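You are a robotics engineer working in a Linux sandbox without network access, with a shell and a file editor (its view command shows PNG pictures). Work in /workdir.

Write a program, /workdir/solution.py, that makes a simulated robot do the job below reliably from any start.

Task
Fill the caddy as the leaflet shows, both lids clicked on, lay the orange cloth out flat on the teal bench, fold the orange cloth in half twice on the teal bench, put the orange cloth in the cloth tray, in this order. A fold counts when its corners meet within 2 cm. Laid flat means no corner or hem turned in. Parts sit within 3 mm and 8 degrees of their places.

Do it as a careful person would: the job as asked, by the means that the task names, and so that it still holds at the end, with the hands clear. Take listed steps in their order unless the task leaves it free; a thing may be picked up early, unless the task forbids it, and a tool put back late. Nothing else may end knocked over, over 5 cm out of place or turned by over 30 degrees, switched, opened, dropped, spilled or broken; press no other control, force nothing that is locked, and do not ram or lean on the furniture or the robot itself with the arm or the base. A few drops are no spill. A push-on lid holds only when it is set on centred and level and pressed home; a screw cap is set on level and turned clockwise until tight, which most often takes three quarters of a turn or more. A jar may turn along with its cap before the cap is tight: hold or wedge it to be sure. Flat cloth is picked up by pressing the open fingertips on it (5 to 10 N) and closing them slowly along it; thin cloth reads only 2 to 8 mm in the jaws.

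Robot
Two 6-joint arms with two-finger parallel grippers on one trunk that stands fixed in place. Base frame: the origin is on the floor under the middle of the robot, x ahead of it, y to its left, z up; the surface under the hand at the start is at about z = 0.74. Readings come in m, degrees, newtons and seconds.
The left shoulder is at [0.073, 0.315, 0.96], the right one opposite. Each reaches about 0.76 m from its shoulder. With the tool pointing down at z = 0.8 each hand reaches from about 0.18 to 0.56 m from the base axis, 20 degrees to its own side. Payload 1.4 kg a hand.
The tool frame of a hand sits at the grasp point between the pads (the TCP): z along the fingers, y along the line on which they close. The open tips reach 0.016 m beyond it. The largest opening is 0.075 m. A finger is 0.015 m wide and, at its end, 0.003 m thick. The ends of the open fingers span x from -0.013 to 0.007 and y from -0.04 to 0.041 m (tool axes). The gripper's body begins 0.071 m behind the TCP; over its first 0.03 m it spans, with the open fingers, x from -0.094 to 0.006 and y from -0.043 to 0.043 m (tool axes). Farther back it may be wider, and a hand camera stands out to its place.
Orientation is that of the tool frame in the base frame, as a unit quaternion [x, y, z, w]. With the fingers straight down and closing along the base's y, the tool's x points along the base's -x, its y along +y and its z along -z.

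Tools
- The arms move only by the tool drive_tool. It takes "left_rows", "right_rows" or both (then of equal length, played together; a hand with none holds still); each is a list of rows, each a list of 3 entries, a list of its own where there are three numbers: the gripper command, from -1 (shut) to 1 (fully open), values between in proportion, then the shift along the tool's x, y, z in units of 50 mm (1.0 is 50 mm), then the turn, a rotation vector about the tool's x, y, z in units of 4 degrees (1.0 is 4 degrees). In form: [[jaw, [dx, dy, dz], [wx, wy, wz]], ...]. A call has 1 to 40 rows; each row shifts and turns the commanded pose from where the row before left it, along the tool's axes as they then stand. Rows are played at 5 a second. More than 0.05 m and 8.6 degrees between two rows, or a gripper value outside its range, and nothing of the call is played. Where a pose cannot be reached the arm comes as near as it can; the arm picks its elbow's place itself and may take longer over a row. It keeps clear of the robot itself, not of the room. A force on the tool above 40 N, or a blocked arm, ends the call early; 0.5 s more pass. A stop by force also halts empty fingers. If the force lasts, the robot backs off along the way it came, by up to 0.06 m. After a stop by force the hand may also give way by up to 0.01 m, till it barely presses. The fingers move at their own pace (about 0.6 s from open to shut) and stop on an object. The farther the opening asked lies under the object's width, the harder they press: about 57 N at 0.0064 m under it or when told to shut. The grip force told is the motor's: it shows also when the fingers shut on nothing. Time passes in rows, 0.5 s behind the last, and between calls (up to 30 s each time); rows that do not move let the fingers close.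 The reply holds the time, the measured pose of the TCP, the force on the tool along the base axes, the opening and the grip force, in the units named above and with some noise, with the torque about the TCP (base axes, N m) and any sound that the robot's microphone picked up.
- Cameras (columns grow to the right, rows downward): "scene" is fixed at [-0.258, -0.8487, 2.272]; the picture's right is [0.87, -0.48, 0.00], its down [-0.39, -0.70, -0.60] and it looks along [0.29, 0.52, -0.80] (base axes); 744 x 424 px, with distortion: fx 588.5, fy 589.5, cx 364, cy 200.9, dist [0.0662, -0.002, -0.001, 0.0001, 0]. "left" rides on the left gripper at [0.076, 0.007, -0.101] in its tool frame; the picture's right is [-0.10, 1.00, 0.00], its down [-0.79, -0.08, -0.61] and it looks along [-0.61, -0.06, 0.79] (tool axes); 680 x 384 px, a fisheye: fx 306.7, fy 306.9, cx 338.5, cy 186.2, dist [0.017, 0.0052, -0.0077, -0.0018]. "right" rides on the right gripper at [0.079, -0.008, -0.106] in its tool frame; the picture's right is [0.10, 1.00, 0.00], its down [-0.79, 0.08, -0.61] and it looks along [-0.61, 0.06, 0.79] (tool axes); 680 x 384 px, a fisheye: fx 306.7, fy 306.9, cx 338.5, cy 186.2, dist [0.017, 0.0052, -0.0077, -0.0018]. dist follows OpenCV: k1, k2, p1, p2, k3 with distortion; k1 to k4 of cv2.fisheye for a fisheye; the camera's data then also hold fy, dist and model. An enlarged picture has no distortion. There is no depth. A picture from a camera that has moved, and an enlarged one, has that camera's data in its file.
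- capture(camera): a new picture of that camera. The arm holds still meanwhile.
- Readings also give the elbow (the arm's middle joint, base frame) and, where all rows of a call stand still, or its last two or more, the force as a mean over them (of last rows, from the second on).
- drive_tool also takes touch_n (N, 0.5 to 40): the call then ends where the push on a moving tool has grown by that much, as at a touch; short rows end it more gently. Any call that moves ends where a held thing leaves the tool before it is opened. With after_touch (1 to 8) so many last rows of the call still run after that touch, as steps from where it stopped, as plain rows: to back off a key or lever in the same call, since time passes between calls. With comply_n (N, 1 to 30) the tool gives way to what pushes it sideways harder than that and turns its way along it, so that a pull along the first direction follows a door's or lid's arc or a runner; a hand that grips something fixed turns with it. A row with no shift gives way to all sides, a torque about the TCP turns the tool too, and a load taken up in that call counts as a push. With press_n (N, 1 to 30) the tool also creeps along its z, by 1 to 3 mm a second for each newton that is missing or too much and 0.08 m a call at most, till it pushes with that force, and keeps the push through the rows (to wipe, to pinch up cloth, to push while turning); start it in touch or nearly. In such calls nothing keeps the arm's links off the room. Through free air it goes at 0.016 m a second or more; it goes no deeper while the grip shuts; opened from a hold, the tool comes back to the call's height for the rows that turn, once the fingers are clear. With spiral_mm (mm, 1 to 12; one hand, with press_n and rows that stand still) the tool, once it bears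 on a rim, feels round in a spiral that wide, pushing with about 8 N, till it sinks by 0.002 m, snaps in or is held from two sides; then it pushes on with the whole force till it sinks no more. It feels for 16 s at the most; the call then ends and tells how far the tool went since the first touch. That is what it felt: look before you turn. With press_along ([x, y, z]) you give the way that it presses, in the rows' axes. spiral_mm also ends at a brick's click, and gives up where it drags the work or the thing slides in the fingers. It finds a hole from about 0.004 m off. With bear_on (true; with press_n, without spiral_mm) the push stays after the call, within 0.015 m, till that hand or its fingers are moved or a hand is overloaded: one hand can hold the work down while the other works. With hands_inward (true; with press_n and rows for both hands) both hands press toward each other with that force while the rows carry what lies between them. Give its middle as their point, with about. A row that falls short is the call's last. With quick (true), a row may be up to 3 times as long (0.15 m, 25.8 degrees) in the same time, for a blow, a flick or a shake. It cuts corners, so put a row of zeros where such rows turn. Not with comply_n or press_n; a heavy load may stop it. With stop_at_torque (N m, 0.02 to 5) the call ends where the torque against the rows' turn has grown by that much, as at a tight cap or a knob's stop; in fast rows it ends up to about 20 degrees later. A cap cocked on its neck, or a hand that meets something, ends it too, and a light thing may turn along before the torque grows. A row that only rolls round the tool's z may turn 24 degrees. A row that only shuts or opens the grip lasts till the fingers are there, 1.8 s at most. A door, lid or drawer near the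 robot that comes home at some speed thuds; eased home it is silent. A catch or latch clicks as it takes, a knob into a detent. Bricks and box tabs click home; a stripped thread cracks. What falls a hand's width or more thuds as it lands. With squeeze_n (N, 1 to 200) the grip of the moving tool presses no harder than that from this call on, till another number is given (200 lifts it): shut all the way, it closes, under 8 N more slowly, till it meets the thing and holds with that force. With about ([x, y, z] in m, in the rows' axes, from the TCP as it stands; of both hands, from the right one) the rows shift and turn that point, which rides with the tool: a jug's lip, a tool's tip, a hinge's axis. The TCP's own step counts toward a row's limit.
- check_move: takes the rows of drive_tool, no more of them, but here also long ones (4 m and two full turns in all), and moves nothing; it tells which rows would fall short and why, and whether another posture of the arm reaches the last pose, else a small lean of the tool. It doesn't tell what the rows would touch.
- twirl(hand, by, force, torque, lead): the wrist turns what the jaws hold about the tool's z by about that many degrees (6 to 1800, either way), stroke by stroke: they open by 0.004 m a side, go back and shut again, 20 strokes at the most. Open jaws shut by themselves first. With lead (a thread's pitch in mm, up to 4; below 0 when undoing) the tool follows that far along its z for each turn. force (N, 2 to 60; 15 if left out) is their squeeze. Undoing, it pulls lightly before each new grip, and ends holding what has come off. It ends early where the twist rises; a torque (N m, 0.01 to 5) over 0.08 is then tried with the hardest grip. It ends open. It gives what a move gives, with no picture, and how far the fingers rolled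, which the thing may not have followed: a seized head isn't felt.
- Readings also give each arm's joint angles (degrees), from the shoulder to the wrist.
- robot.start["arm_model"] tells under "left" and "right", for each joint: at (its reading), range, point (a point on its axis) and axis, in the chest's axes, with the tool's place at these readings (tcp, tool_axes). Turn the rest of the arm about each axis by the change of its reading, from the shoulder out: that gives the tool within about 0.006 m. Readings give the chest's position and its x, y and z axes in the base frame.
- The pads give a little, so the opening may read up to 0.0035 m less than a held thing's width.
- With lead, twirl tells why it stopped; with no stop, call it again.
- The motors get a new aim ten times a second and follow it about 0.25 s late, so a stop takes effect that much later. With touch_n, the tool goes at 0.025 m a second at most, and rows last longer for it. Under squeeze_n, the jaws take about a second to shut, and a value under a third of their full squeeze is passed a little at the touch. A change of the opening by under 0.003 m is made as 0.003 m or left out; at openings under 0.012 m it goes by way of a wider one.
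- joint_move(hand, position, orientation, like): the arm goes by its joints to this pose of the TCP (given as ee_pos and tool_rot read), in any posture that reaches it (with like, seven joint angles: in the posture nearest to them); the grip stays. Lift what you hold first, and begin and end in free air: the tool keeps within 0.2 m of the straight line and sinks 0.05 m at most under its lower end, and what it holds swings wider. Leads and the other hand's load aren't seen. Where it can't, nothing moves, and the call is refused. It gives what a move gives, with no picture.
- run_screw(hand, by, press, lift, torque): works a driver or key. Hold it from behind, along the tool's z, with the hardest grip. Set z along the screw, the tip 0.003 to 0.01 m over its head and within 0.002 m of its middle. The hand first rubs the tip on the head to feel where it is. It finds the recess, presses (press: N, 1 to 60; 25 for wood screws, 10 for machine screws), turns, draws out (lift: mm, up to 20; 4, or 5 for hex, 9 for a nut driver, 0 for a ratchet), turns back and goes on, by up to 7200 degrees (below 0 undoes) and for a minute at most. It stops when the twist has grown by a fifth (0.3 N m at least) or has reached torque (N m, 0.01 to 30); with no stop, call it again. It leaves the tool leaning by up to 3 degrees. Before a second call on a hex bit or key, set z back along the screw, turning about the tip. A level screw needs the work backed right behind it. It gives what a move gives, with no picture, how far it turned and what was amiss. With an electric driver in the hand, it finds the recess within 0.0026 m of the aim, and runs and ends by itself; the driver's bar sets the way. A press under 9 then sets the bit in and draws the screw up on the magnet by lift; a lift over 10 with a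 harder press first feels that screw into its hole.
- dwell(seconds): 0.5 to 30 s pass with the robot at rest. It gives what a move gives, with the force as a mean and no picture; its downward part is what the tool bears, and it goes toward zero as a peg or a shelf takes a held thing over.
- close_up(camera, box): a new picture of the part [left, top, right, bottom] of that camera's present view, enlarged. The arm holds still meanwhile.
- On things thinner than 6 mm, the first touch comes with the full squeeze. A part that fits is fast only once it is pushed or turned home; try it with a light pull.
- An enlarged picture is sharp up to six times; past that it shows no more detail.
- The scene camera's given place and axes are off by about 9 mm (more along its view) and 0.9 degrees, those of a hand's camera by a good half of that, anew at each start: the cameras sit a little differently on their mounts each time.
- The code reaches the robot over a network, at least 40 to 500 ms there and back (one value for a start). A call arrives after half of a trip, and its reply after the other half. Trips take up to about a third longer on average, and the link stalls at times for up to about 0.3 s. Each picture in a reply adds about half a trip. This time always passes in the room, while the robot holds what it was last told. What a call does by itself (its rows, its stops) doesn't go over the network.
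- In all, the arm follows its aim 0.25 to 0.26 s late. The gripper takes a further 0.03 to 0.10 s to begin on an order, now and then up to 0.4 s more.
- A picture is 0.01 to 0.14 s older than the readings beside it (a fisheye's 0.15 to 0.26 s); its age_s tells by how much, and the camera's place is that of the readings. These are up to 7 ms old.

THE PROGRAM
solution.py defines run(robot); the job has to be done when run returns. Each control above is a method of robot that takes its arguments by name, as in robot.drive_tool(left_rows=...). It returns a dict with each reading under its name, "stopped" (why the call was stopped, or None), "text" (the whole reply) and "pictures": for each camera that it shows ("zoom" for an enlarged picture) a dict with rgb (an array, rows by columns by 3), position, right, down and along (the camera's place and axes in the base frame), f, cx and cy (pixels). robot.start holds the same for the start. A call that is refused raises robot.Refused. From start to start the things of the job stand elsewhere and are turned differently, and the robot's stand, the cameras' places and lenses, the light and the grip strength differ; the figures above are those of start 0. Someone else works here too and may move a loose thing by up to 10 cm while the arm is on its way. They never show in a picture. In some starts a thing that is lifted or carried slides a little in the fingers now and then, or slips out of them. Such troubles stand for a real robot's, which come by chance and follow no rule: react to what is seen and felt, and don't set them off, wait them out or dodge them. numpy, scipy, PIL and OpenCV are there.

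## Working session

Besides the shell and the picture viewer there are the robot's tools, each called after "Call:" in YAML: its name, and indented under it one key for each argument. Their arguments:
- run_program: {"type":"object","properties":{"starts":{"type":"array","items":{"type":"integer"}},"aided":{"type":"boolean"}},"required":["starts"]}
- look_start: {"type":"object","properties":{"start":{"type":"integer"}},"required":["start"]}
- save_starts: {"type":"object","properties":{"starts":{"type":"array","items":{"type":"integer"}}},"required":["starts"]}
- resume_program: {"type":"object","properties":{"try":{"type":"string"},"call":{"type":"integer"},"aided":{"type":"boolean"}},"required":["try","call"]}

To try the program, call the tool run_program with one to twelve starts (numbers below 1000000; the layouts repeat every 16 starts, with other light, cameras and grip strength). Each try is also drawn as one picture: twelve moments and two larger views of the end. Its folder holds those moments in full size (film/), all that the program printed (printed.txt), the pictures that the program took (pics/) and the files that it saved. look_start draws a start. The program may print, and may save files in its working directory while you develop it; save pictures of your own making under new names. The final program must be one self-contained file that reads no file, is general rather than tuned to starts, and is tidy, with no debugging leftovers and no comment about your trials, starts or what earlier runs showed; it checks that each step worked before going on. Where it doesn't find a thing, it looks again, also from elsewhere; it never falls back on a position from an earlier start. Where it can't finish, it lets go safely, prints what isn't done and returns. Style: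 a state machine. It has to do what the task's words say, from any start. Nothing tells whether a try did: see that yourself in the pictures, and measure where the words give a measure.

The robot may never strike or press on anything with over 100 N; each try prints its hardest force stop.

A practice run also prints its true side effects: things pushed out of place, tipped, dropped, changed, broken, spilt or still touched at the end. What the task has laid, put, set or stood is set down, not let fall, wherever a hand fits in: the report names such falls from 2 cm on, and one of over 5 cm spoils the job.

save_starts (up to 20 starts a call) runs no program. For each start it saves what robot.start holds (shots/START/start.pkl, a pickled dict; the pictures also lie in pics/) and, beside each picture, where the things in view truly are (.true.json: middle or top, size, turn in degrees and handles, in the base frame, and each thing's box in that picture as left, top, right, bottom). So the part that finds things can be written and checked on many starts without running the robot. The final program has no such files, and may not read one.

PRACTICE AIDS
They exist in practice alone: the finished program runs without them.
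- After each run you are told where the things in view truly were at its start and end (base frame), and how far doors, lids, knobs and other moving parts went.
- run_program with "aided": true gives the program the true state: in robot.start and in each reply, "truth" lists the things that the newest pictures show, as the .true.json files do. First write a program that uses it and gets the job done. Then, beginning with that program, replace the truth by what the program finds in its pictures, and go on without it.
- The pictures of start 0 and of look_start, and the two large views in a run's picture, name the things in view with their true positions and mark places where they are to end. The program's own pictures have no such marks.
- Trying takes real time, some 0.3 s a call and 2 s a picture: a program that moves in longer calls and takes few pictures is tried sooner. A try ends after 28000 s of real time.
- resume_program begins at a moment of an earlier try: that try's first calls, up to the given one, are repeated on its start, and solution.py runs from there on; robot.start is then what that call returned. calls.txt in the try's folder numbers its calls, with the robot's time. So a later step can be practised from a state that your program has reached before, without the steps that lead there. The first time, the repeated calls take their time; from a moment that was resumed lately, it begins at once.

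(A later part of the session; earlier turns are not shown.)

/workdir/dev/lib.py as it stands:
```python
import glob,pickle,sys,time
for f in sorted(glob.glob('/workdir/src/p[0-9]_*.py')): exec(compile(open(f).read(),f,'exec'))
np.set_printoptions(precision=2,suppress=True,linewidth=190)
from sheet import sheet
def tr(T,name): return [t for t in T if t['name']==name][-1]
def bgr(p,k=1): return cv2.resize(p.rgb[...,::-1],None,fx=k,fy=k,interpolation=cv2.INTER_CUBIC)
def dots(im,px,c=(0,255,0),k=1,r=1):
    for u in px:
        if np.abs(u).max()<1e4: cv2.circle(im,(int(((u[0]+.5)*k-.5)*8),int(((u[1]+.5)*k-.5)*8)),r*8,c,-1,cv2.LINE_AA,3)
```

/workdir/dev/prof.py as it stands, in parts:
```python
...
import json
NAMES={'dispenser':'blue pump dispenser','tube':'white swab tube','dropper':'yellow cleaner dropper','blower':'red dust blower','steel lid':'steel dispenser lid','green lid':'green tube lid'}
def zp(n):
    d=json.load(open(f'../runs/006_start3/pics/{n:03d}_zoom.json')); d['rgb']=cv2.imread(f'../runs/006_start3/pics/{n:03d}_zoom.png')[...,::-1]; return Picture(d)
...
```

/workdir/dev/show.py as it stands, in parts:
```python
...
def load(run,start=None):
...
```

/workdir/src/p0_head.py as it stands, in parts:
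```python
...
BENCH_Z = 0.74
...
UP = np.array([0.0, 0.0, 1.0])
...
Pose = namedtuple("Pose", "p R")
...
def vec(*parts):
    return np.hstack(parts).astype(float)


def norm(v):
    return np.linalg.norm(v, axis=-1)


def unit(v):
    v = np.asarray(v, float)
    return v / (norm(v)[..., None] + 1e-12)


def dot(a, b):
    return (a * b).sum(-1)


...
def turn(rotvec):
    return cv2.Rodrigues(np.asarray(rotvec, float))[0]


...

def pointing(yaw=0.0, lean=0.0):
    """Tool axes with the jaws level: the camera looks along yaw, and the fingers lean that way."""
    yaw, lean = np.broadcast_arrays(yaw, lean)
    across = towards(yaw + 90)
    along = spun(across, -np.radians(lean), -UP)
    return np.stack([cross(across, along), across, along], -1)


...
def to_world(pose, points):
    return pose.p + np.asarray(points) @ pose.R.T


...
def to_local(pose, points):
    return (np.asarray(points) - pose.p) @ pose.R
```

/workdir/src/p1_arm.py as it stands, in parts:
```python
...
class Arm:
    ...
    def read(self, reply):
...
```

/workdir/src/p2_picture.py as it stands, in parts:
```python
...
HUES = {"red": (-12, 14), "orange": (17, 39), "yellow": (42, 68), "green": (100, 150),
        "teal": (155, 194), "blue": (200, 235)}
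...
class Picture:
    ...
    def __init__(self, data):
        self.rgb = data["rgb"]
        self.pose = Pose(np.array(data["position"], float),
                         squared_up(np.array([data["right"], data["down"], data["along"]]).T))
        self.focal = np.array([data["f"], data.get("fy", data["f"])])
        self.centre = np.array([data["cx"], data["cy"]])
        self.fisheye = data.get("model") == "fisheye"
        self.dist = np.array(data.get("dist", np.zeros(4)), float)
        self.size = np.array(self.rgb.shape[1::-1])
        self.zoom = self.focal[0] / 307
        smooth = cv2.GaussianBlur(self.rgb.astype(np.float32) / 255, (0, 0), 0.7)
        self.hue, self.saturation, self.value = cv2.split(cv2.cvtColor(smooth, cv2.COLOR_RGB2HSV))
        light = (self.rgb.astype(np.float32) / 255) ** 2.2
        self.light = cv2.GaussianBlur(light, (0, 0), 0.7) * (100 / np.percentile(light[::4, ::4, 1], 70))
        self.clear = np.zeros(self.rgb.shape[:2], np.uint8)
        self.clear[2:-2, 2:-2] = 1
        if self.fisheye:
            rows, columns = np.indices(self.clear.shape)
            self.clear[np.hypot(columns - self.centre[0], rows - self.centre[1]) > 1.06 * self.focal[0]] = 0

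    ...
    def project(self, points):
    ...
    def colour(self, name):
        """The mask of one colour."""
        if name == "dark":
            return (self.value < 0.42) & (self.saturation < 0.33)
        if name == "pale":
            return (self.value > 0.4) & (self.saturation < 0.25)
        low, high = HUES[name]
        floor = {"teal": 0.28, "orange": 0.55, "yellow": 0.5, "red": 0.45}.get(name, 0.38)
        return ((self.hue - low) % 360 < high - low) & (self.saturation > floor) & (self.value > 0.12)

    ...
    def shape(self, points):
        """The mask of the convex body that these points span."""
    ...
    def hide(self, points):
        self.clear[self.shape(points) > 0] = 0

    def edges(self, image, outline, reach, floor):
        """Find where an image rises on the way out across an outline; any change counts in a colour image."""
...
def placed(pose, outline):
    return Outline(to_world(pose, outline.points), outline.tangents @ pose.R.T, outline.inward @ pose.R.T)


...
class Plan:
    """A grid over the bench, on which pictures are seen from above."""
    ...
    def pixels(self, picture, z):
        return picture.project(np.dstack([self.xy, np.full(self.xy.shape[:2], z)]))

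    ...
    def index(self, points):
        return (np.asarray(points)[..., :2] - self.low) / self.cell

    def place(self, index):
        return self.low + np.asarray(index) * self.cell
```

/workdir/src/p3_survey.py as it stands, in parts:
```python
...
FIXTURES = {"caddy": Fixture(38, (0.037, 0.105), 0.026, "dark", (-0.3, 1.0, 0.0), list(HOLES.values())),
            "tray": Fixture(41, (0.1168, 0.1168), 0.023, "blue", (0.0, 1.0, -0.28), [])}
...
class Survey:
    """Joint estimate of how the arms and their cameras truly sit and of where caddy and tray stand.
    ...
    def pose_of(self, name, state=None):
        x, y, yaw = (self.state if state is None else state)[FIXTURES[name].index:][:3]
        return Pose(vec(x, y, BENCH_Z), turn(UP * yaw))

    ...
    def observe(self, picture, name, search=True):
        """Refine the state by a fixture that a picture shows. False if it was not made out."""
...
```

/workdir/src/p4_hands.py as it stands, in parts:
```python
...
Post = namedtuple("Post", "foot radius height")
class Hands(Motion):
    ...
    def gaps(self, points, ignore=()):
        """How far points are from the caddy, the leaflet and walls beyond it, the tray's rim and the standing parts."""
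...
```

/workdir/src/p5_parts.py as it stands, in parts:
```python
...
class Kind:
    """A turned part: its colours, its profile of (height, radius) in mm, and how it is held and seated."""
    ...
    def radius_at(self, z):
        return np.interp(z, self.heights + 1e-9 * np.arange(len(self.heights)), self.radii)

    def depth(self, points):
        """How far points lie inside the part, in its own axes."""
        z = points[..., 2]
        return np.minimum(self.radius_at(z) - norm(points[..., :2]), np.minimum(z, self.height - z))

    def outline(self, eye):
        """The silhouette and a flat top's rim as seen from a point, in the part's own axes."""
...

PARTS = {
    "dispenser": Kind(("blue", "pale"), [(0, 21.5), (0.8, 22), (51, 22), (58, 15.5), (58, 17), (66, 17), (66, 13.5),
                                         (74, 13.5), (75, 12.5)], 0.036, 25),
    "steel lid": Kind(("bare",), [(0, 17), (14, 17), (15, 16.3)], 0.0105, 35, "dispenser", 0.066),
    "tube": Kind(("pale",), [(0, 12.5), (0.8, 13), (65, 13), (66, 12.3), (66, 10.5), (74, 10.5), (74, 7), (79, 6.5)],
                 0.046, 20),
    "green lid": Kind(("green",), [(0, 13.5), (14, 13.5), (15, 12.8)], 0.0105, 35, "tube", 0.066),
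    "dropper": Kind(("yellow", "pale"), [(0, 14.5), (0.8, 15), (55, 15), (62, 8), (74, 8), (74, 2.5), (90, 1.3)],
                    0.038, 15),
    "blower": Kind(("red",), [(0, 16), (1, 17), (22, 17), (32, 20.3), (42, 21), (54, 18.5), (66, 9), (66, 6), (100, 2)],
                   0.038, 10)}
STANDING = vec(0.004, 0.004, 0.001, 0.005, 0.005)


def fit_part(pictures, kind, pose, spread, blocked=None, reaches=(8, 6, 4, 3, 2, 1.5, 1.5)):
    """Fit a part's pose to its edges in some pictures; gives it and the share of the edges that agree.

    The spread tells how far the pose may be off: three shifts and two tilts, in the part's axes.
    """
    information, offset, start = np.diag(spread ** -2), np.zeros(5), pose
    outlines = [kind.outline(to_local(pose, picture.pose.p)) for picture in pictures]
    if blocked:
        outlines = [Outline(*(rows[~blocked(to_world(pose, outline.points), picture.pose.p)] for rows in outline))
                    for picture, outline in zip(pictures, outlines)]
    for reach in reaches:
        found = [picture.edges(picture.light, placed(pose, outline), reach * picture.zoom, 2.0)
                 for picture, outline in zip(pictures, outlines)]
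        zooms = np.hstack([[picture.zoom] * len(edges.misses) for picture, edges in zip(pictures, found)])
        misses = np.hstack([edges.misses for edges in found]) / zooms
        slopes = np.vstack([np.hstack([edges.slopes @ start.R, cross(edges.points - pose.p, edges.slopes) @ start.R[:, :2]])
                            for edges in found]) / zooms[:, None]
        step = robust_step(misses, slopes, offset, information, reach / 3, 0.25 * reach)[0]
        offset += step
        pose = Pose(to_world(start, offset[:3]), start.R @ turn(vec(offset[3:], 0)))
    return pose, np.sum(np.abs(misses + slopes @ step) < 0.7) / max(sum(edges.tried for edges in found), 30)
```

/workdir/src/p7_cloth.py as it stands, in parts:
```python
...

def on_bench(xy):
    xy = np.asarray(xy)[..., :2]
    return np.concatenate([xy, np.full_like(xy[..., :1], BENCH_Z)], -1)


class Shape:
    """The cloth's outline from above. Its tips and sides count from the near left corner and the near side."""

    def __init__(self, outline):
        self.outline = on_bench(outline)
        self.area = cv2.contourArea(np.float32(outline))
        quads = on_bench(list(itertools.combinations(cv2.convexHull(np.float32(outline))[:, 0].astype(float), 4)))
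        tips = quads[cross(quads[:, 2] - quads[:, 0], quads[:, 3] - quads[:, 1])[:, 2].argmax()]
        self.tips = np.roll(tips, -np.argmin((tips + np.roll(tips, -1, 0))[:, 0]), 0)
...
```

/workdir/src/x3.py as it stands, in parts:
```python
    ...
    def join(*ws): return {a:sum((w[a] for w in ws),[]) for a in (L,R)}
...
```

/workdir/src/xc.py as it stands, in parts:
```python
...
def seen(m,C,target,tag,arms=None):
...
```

View /workdir/v/a.png

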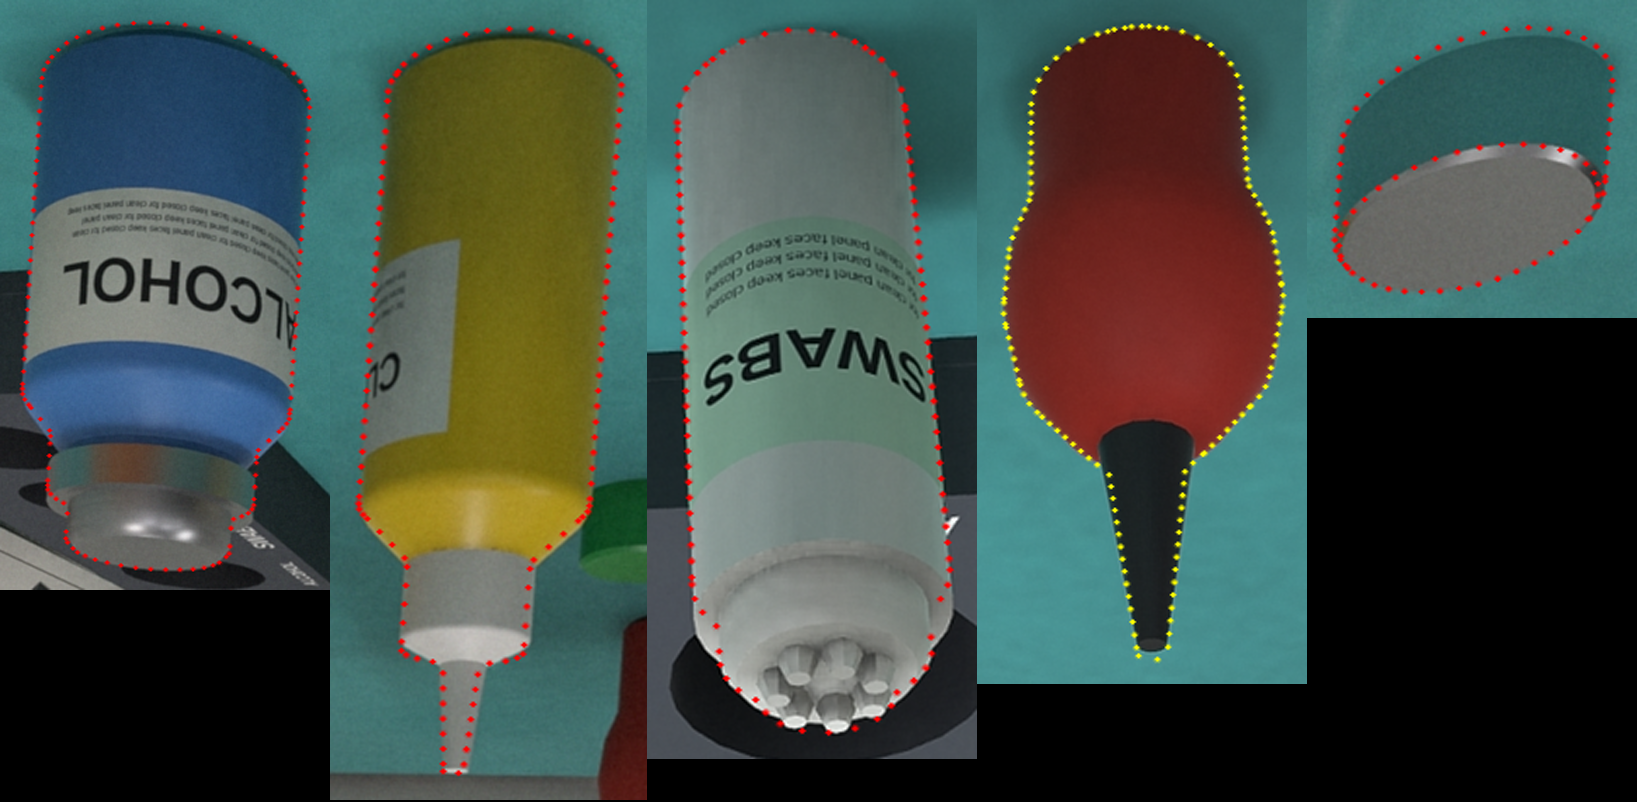

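```bash
cd /workdir/dev; python3 - <<'E'
import json,glob
T={t['name']:t for f in glob.glob(f'/workdir/shots/0/pics/*.true.json') for t in json.load(open(f))['things'] if 'centre' in t}
for n,t in T.items(): print(n,t.get('size'),t.get('foot_top_z'))
E
cat > prof2.py <<'E'
exec(open('prof.py').read().split('ims=[]')[0])
from scipy.optimize import least_squares
M={'dispenser':(lambda b,s,t,n,c,cr,d,nr,e:[(0,22-b),(b,22),(s,22),(t,n),(t,cr),(c,cr),(c,nr),(75-e,nr),(75,nr-e)],[2,51,58,15.5,66,17,0,13.5,1]),
 'dropper':(lambda b,s,t,cr,c,n,m:[(0,15-b),(b,15),(s,15),(t,cr),(c,cr),(c,n),(90,m)],[1.5,55,62,8.4,74,3,1.5]),
 'tube':(lambda b,s,nr,c,e,w:[(0,13-b),(b,13),(s,13),(s,nr),(c-e,nr),(c,nr-e),(c,w),(79,w-.5)],[1,67,11,74,1,7.5]),
 'blower':(lambda b,s,r1,z2,r3,z4,r4,n,m:[(0,17-b),(b,17),(s,17),(32,r1),(z2,21),(54,r3),(z4,r4),(z4,n),(100,m)],[1,22,20.3,42,18.5,66,9,6.3,2.3]),
 'steel lid':(lambda h,e:[(0,17),(h-e,17),(h,17-e)],[14.5,1])}
ims=[]
for n,name,foot,top in ((13,'dispenser',(279,160),(267,398)),(15,'dropper',(230,165),(211,440)),(22,'tube',(250,170),(268,390)),(26,'blower',(263,185),(269,421)),(17,'steel lid',(701,184),(698,230))):
    p=zp(n); k=p.size[0]/500; f,x=M[name]; x=np.array(x,float); x0=x.copy(); mk=lambda x:Kind((),f(*x),0,0); K=mk(x); foot=np.array(foot)%500*k; top=np.array(top)%500*k
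    a,b=p.rays(foot),p.rays(top); r=least_squares(lambda t:(p.pose.p+b*t[1])-(p.pose.p+a*t[0])-UP*K.height,[.2,.2]).x
    pose=Pose(p.pose.p+a*r[0],np.eye(3))
    for it in range(3): pose,sh=fit_part([p],K,pose,vec(.02,.02,.02,.06,.06),reaches=(5,3,2,1.5,1,.7,.7) if it==0 else (1,.7,.5))
    for it in range(4):
        o=placed(pose,K.outline(to_local(pose,p.pose.p))); e=p.edges(p.light,o,4,1.5)
        g=e.slopes; pts=e.points-g*(e.misses/dot(g,g))[:,None]
        rays=pts[:,None]+unit(pts-p.pose.p)[:,None]*np.linspace(-.012,.012,401)[:,None]; rays=to_local(pose,rays)
        def res(v):
            k=mk(v[5:]); q=to_local(Pose(v[:3]*1e-3,turn(vec(v[3:5]*.01,0))),rays); s=np.vstack([np.linspace([k.heights[i],k.radii[i]],[k.heights[i+1],k.radii[i+1]],2) for i in range(len(k.radii)-1)])
            P=np.stack([q[...,2],norm(q[...,:2])],-1); A=np.vstack([[0,0],np.c_[k.heights,k.radii]]); B=np.vstack([A[1:],[k.height,0]])
            t=np.clip(dot(P[...,None,:]-A,B-A)/(dot(B-A,B-A)+1e-15),0,1); d=norm(P[...,None,:]-A-t[...,None]*(B-A)).min(-1)*np.sign(k.depth(q))
            return vec(d.max(1)*1e3,(v[5:]-x0)*.05,v[:5]*.02)
        if name=='steel lid': break
        v=least_squares(res,vec(np.zeros(5),x),loss='soft_l1',f_scale=.1,diff_step=None,max_nfev=12).x; x=v[5:]; K=mk(x); pose=Pose(to_world(pose,v[:3]*1e-3),pose.R@turn(vec(v[3:5]*.01,0)))
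    print(name,np.round(f(*x),1).tolist())
    im=bgr(p); o=placed(pose,K.outline(to_local(pose,p.pose.p))); px=p.project(o.points); dots(im,px,(0,0,255) if name!='blower' else (0,255,255))
    lo,hi=px.min(0).astype(int)-15,px.max(0).astype(int)+15; c=im[lo[1]:hi[1],lo[0]:hi[0]]; s=min(640/c.shape[0],280/c.shape[1]); c=cv2.resize(c,None,fx=s,fy=s,interpolation=cv2.INTER_CUBIC); ims.append(cv2.copyMakeBorder(c,0,642-c.shape[0],0,0,0))
cv2.imwrite('/workdir/v/a.png',np.hstack(ims))
E
time python3 prof2.py
```

```text
blue pump dispenser [0.044, 0.044, 0.075] [0.74, 0.815]
white swab tube [0.026, 0.026, 0.079] [0.74, 0.819]
yellow cleaner dropper [0.03, 0.03, 0.09] [0.74, 0.83]
red dust blower [0.042, 0.042, 0.1] [0.74, 0.84]
steel dispenser lid [0.034, 0.034, 0.015] [0.74, 0.755]
green tube lid [0.027, 0.027, 0.015] [0.74, 0.755]
orange cloth None None
cleaning caddy [0.21, 0.074, 0.026] [0.74, 0.766]
cloth tray [0.235, 0.235, 0.025] [0.74, 0.765]
dispenser [[0.0, 22.6], [-0.6, 22.0], [52.8, 22.0], [48.5, 18.3], [48.5, 17.1], [65.4, 17.1], [65.4, 13.4], [73.2, 13.4], [75.0, 11.6]]
dropper [[0.0, 15.5], [-0.5, 15.0], [55.5, 15.0], [62.5, 8.5], [73.0, 8.5], [73.0, 3.5], [90.0, 1.5]]
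tube [[0.0, 12.3], [0.7, 13.0], [68.0, 13.0], [68.0, 10.6], [75.5, 10.6], [73.4, 12.6], [73.4, 8.3], [79.0, 7.8]]Traceback (most recent call last):
  File "/workdir/dev/prof2.py", line 24, in <module>
    v=least_squares(res,vec(np.zeros(5),x),loss='soft_l1',f_scale=.1,diff_step=None,max_nfev=12).x; x=v[5:]; K=mk(x); pose=Pose(to_world(pose,v[:3]*1e-3),pose.R@turn(vec(v[3:5]*.01,0)))
      ~~~~~~~~~~~~~^^^^^^^^^^^^^^^^^^^^^^^^^^^^^^^^^^^^^^^^^^^^^^^^^^^^^^^^^^^^^^^^^^^^^^^^^^^^^
    return func(*args, **kwargs)
    result = trf(vector_fun.fun, vector_fun.jac, x0, f0, J0, lb, ub, ftol, xtol,
                 gtol, max_nfev, x_scale, loss_function, tr_solver,
                 tr_options.copy(), verbose, callback=callback_wrapped)
    return trf_no_bounds(
        fun, jac, x0, f0, J0, ftol, xtol, gtol, max_nfev, x_scale,
        loss_function, tr_solver, tr_options, verbose, callback=callback)
    f_new = fun(x_new)
    self._update_fun()
    ~~~~~~~~~~~~~~~~^^
    self.f = self.fun_wrapped(xp_copy(self.x))
             ~~~~~~~~~~~~~~~~^^^^^^^^^^^^^^^^^
    return np.atleast_1d(self.fun(x))
                         ~~~~~~~~^^^
    return self.f(x, *self.args, **self.kwargs)
           ~~~~~~^^^^^^^^^^^^^^^^^^^^^^^^^^^^^^
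  File "/workdir/dev/prof2.py", line 19, in res
    k=mk(v[5:]); q=to_local(Pose(v[:3]*1e-3,turn(vec(v[3:5]*.01,0))),rays); s=np.vstack([np.linspace([k.heights[i],k.radii[i]],[k.heights[i+1],k.radii[i+1]],2) for i in range(len(k.radii)-1)])
  File "/workdir/dev/prof2.py", line 10, in <lambda>
    p=zp(n); k=p.size[0]/500; f,x=M[name]; x=np.array(x,float); x0=x.copy(); mk=lambda x:Kind((),f(*x),0,0); K=mk(x); foot=np.array(foot)%500*k; top=np.array(top)%500*k
                                                                                         ~~~~^^^^^^^^^^^^^^
  File "/workdir/src/p5_parts.py", line 12, in __init__
    self.rings = joined([circle(UP * z, r, int(r * 2400)) for z, r in zip(self.heights, self.radii)])
                         ~~~~~~^^^^^^^^^^^^^^^^^^^^^^^^^^
  File "/workdir/src/p2_picture.py", line 138, in circle
    out = np.column_stack([np.cos(angles), np.sin(angles), np.zeros(count)])
                                                           ~~~~~~~~^^^^^^^
ValueError: negative dimensions are not allowed

real	1m5.214s
user	1m0.300s
sys	0m3.170s
```

View /workdir/v/a.png

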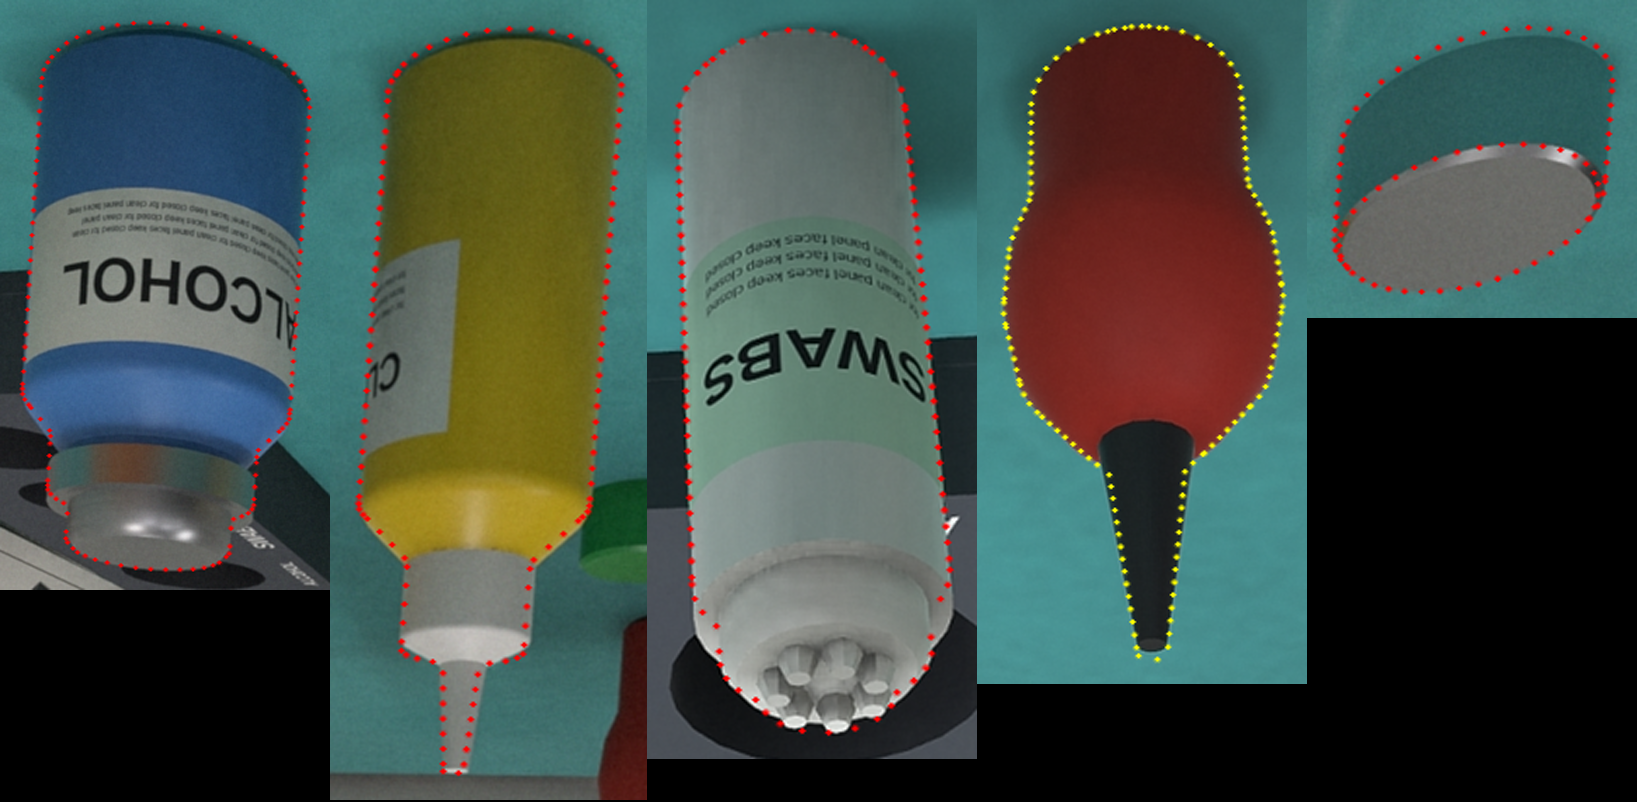

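```bash
cd /workdir/src; python3 - <<'E'
s=open('p5_parts.py').read()
a=s.index('PARTS = {'); b=s.index('def fit_part')
s=s[:a]+'''PARTS = {
    "dispenser": Kind(("blue", "pale"), [(0, 21), (1, 22), (52, 22), (59, 15), (59, 17), (66, 17), (66, 13.4),
                                         (73.3, 13.4), (75, 11.7)], 0.036, 25),
    "steel lid": Kind(("bare",), [(0, 17), (14, 17), (15, 16)], 0.0105, 35, "dispenser", 0.066),
    "tube": Kind(("pale",), [(0, 12.3), (0.7, 13), (67, 13), (68, 12.3), (68, 10.6), (75, 10.6), (75, 8.2), (79, 7.8)],
                 0.046, 20),
    "green lid": Kind(("green",), [(0, 13.5), (14, 13.5), (15, 12.5)], 0.0105, 35, "tube", 0.068),
    "dropper": Kind(("yellow", "pale"), [(0, 14), (1, 15), (55.5, 15), (62.5, 8.5), (73, 8.5), (73, 3.3), (90, 1.5)],
                    0.038, 15),
    "blower": Kind(("red",), [(0, 16), (1, 17), (22, 17), (32, 20.3), (42, 21), (54, 18.5), (66, 9), (66, 6.4),
                              (100, 2.2)], 0.038, 10)}
STANDING = vec(0.005, 0.005, 0.001, 0.005, 0.005)
SHELF = Plan((0.13, -0.25), (0.75, 0.8), 0.003)


'''+s[b:]
s=s.replace("picture.edges(picture.light, placed","picture.edges(picture.tints, placed")
s+='''

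class Parts:
    """Finds the parts and keeps track of their poses."""

    def __init__(self, hands):
        self.hands, self.poses = hands, {}

    def note(self, name, pose):
        """Record where a part stands, or with None that it is not known to stand anywhere."""
        self.poses.pop(name, None)
        self.hands.posts.pop(name, None)
        if pose is not None:
            self.poses[name], self.hands.posts[name] = pose, Post(pose.p, PARTS[name].radius, PARTS[name].height)

    def look(self, arm, caddy=False, extra={}):
        """A posed picture; with caddy, refined by as much of the caddy as the parts leave to be seen."""
        picture = self.hands.look(arm)
        if caddy:
            clear = picture.clear.copy()
            for name, pose in {**self.poses, **extra}.items():
                picture.hide(to_world(pose, PARTS[name].rings.points * 1.06))
            picture.shows, picture.clear = self.hands.survey.observe(picture, "caddy"), clear
        return picture

    def fit(self, pictures, name, pose, spread=STANDING, extra={}, **options):
        """Fit a part's pose, leaving out the edges that the caddy and the other parts hide."""
        caddy, others = self.hands.survey.pose_of("caddy"), {**self.poses, **extra}
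        others.pop(name, None)

        def blocked(points, eye):
            rays = points[:, None] + unit(eye - points)[:, None] * np.arange(0, 0.13, 0.003)[:, None]
            depths = [PARTS[other].depth(to_local(at, rays)) + 0.001 for other, at in others.items()]
            depths.append((vec(FIXTURES["caddy"].half, FIXTURES["caddy"].height + 0.001) - np.abs(to_local(caddy, rays))).min(-1))
            return np.max(depths, (0, 2)) > 0

        return fit_part(pictures, PARTS[name], pose, spread, blocked, **options)

    @staticmethod
    def _likeness(pictures, kind):
        """For each place on the bench, how well the pictures agree that such a part stands there."""
        masks = [(sum(picture.colour(colour) * share for colour, share in zip(kind.colours, (1, 0.5))), picture.colour("teal"))
                 for picture in pictures]
        off, scores = np.hypot(*(np.indices((23, 23)) - 11)) * SHELF.cell, []
        for z in [kind.height] if kind.height < 0.02 else (0.008, 0.02, 0.035, 0.05):
            grids = [SHELF.pixels(picture, BENCH_Z + z) for picture in pictures]
            views = np.array([picture.read(np.dstack([*mask, picture.clear]) * picture.clear[..., None], grid)
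                              for picture, mask, grid in zip(pictures, masks, grids)])
            own, teal = views[..., 0].sum(0) / (views[..., 2].sum(0) + 0.3), views[..., 1].max(0)
            beyond = off - kind.radius_at(z)
            core, rim = np.float32(beyond < -0.002), np.float32((beyond > 0.003) & (beyond < 0.01))
            scores.append(cv2.filter2D(own - teal, -1, core / core.sum()) + cv2.filter2D(teal - 0.5 * own, -1, 0.5 * rim / rim.sum()))
        return np.mean(scores, 0)

    def detect(self, pictures, name):
        """Where on the bench a part stands, or None."""
        kind, best = PARTS[name], (0.55, None)
        score = self._likeness(pictures, kind)
        score[self.hands.gaps(on_bench(SHELF.xy) + UP * 0.001, [name]) < 0.006] = -1
        for _ in range(3):
            cell = np.unravel_index(score.argmax(), score.shape)
            if score[cell] < 0.5:
                break
            pose, share = self.fit(pictures, name, Pose(on_bench(SHELF.place(cell)), np.eye(3)))
            best = max(best, (share * min(score[cell], 1), pose), key=lambda found: found[0])
            score[norm(SHELF.xy - SHELF.place(cell)) < 0.025] = -1
        return best[1]
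'''
open('p5_parts.py','w').write(s)
s=open('p2_picture.py').read()
s=s.replace('''        self.clear = np.zeros(self.rgb''','''        self.tints = self.light @ np.float32([[1.5, 0, 0], [-0.35, -1, 0.4], [0, 1, 0]])
        self.clear = np.zeros(self.rgb''')
s=s.replace('''        low, high = HUES[name]''','''        if name == "bare":
            return self.saturation < 0.33
        low, high = HUES[name]''')
open('p2_picture.py','w').write(s)
s=open('p7_cloth.py').read()
a=s.index('def on_bench'); b=s.index('class Shape'); ob=s[a:b]; open('p7_cloth.py','w').write(s[:a]+s[b:])
s=open('p0_head.py').read(); open('p0_head.py','w').write(s.replace('def pointing(',ob+'def pointing('))
E
cd ../dev; cat > det.py <<'E'
from show import *
NAMES={'dispenser':'blue pump dispenser','tube':'white swab tube','dropper':'yellow cleaner dropper','blower':'red dust blower','steel lid':'steel dispenser lid','green lid':'green tube lid'}
import json
class H(Hands):
    def __init__(s,state): s.survey=Survey([]); s.survey.state=state; s.posts={}
for run,st in [(23,s) for s in (0,2,4,8,12,15,18,31)]:
    LOG,calls,P=load(run,st); ps=[p for n,p in P.items() if p.hand=='left' and 4<n<30][2:]
    T={t['name']:t for f in glob.glob(f'/workdir/shots/{st%16}/pics/*.true.json') for t in json.load(open(f))['things'] if 'centre' in t}
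    h=H(ps[-1].state); g=h.survey.pose_of('caddy').p[:2]-T['cleaning caddy']['centre'][:2]; pt=Parts(h); out=[]; t0=time.time()
    for n in ('blower','dropper','dispenser','tube','green lid','steel lid'):
        t=np.array(T[NAMES[n]]['centre'][:2])+g; sc=pt._likeness(ps,PARTS[n])[tuple(np.rint(SHELF.index(t)).astype(int))]; sh=pt.fit(ps,n,Pose(on_bench(t),np.eye(3)))[1]
        po=pt.detect(ps,n); pt.note(n,po); out.append('%s %.2f/%.2f %s'%(n[:3],sc,sh,None if po is None else np.round((po.p[:2]-t)*1e3).astype(int)))
    print(st,len(ps),' | '.join(out),'%.1f'%(time.time()-t0))
E
python3 det.py
```

```text
0 5 blo 0.95/0.80 [-5 -2] | dro 1.06/0.65 [-4 -3] | dis 0.47/0.77 None | tub 0.53/0.75 [-4 -3] | gre 1.02/0.82 [-4 -3] | ste 0.12/0.00 None 3.6
2 5 blo 1.07/0.89 [-2  1] | dro 1.13/0.84 [2 1] | dis 0.86/0.61 None | tub 0.97/0.93 [0 1] | gre 1.10/0.72 [1 1] | ste 1.26/0.71 [2 1] 3.3
4 5 blo 0.86/0.93 [-4  1] | dro 0.79/0.58 None | dis 0.61/0.72 [-6  1] | tub 0.51/0.80 [-6  1] | gre 0.85/0.71 [-6  0] | ste 0.00/0.00 None 3.2
8 7 blo 1.10/0.46 None | dro 0.68/0.57 None | dis 0.91/0.57 None | tub 0.19/0.94 None | gre 0.33/0.52 None | ste 0.94/0.64 [ 1 -3] 4.0
12 5 blo 1.25/0.80 [-3 -1] | dro 0.84/0.86 [-1  1] | dis 0.35/0.85 None | tub 0.55/0.85 [-4 -1] | gre 1.35/0.58 [ 1 -1] | ste 1.26/0.67 [2 1] 2.8
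15 5 blo 0.97/0.90 [-4 -2] | dro 0.63/0.68 [-7 -1] | dis 0.69/0.59 None | tub 0.44/0.87 [-6 -1] | gre 0.18/0.33 [-8 -3] | ste 0.39/0.43 None 3.0
18 5 blo 1.07/0.91 [-3  0] | dro 1.14/0.69 [0 0] | dis 0.78/0.75 [ 0 -1] | tub 0.42/0.82 None | gre 1.09/0.78 [ 0 -1] | ste 1.25/0.73 [0 0] 3.1
31 6 blo 1.03/0.64 [1 0] | dro 0.81/0.74 [-1  0] | dis 0.82/0.53 None | tub 0.72/0.85 [0 0] | gre 0.96/0.82 [-2 -3] | ste 0.42/0.42 None 3.8
```

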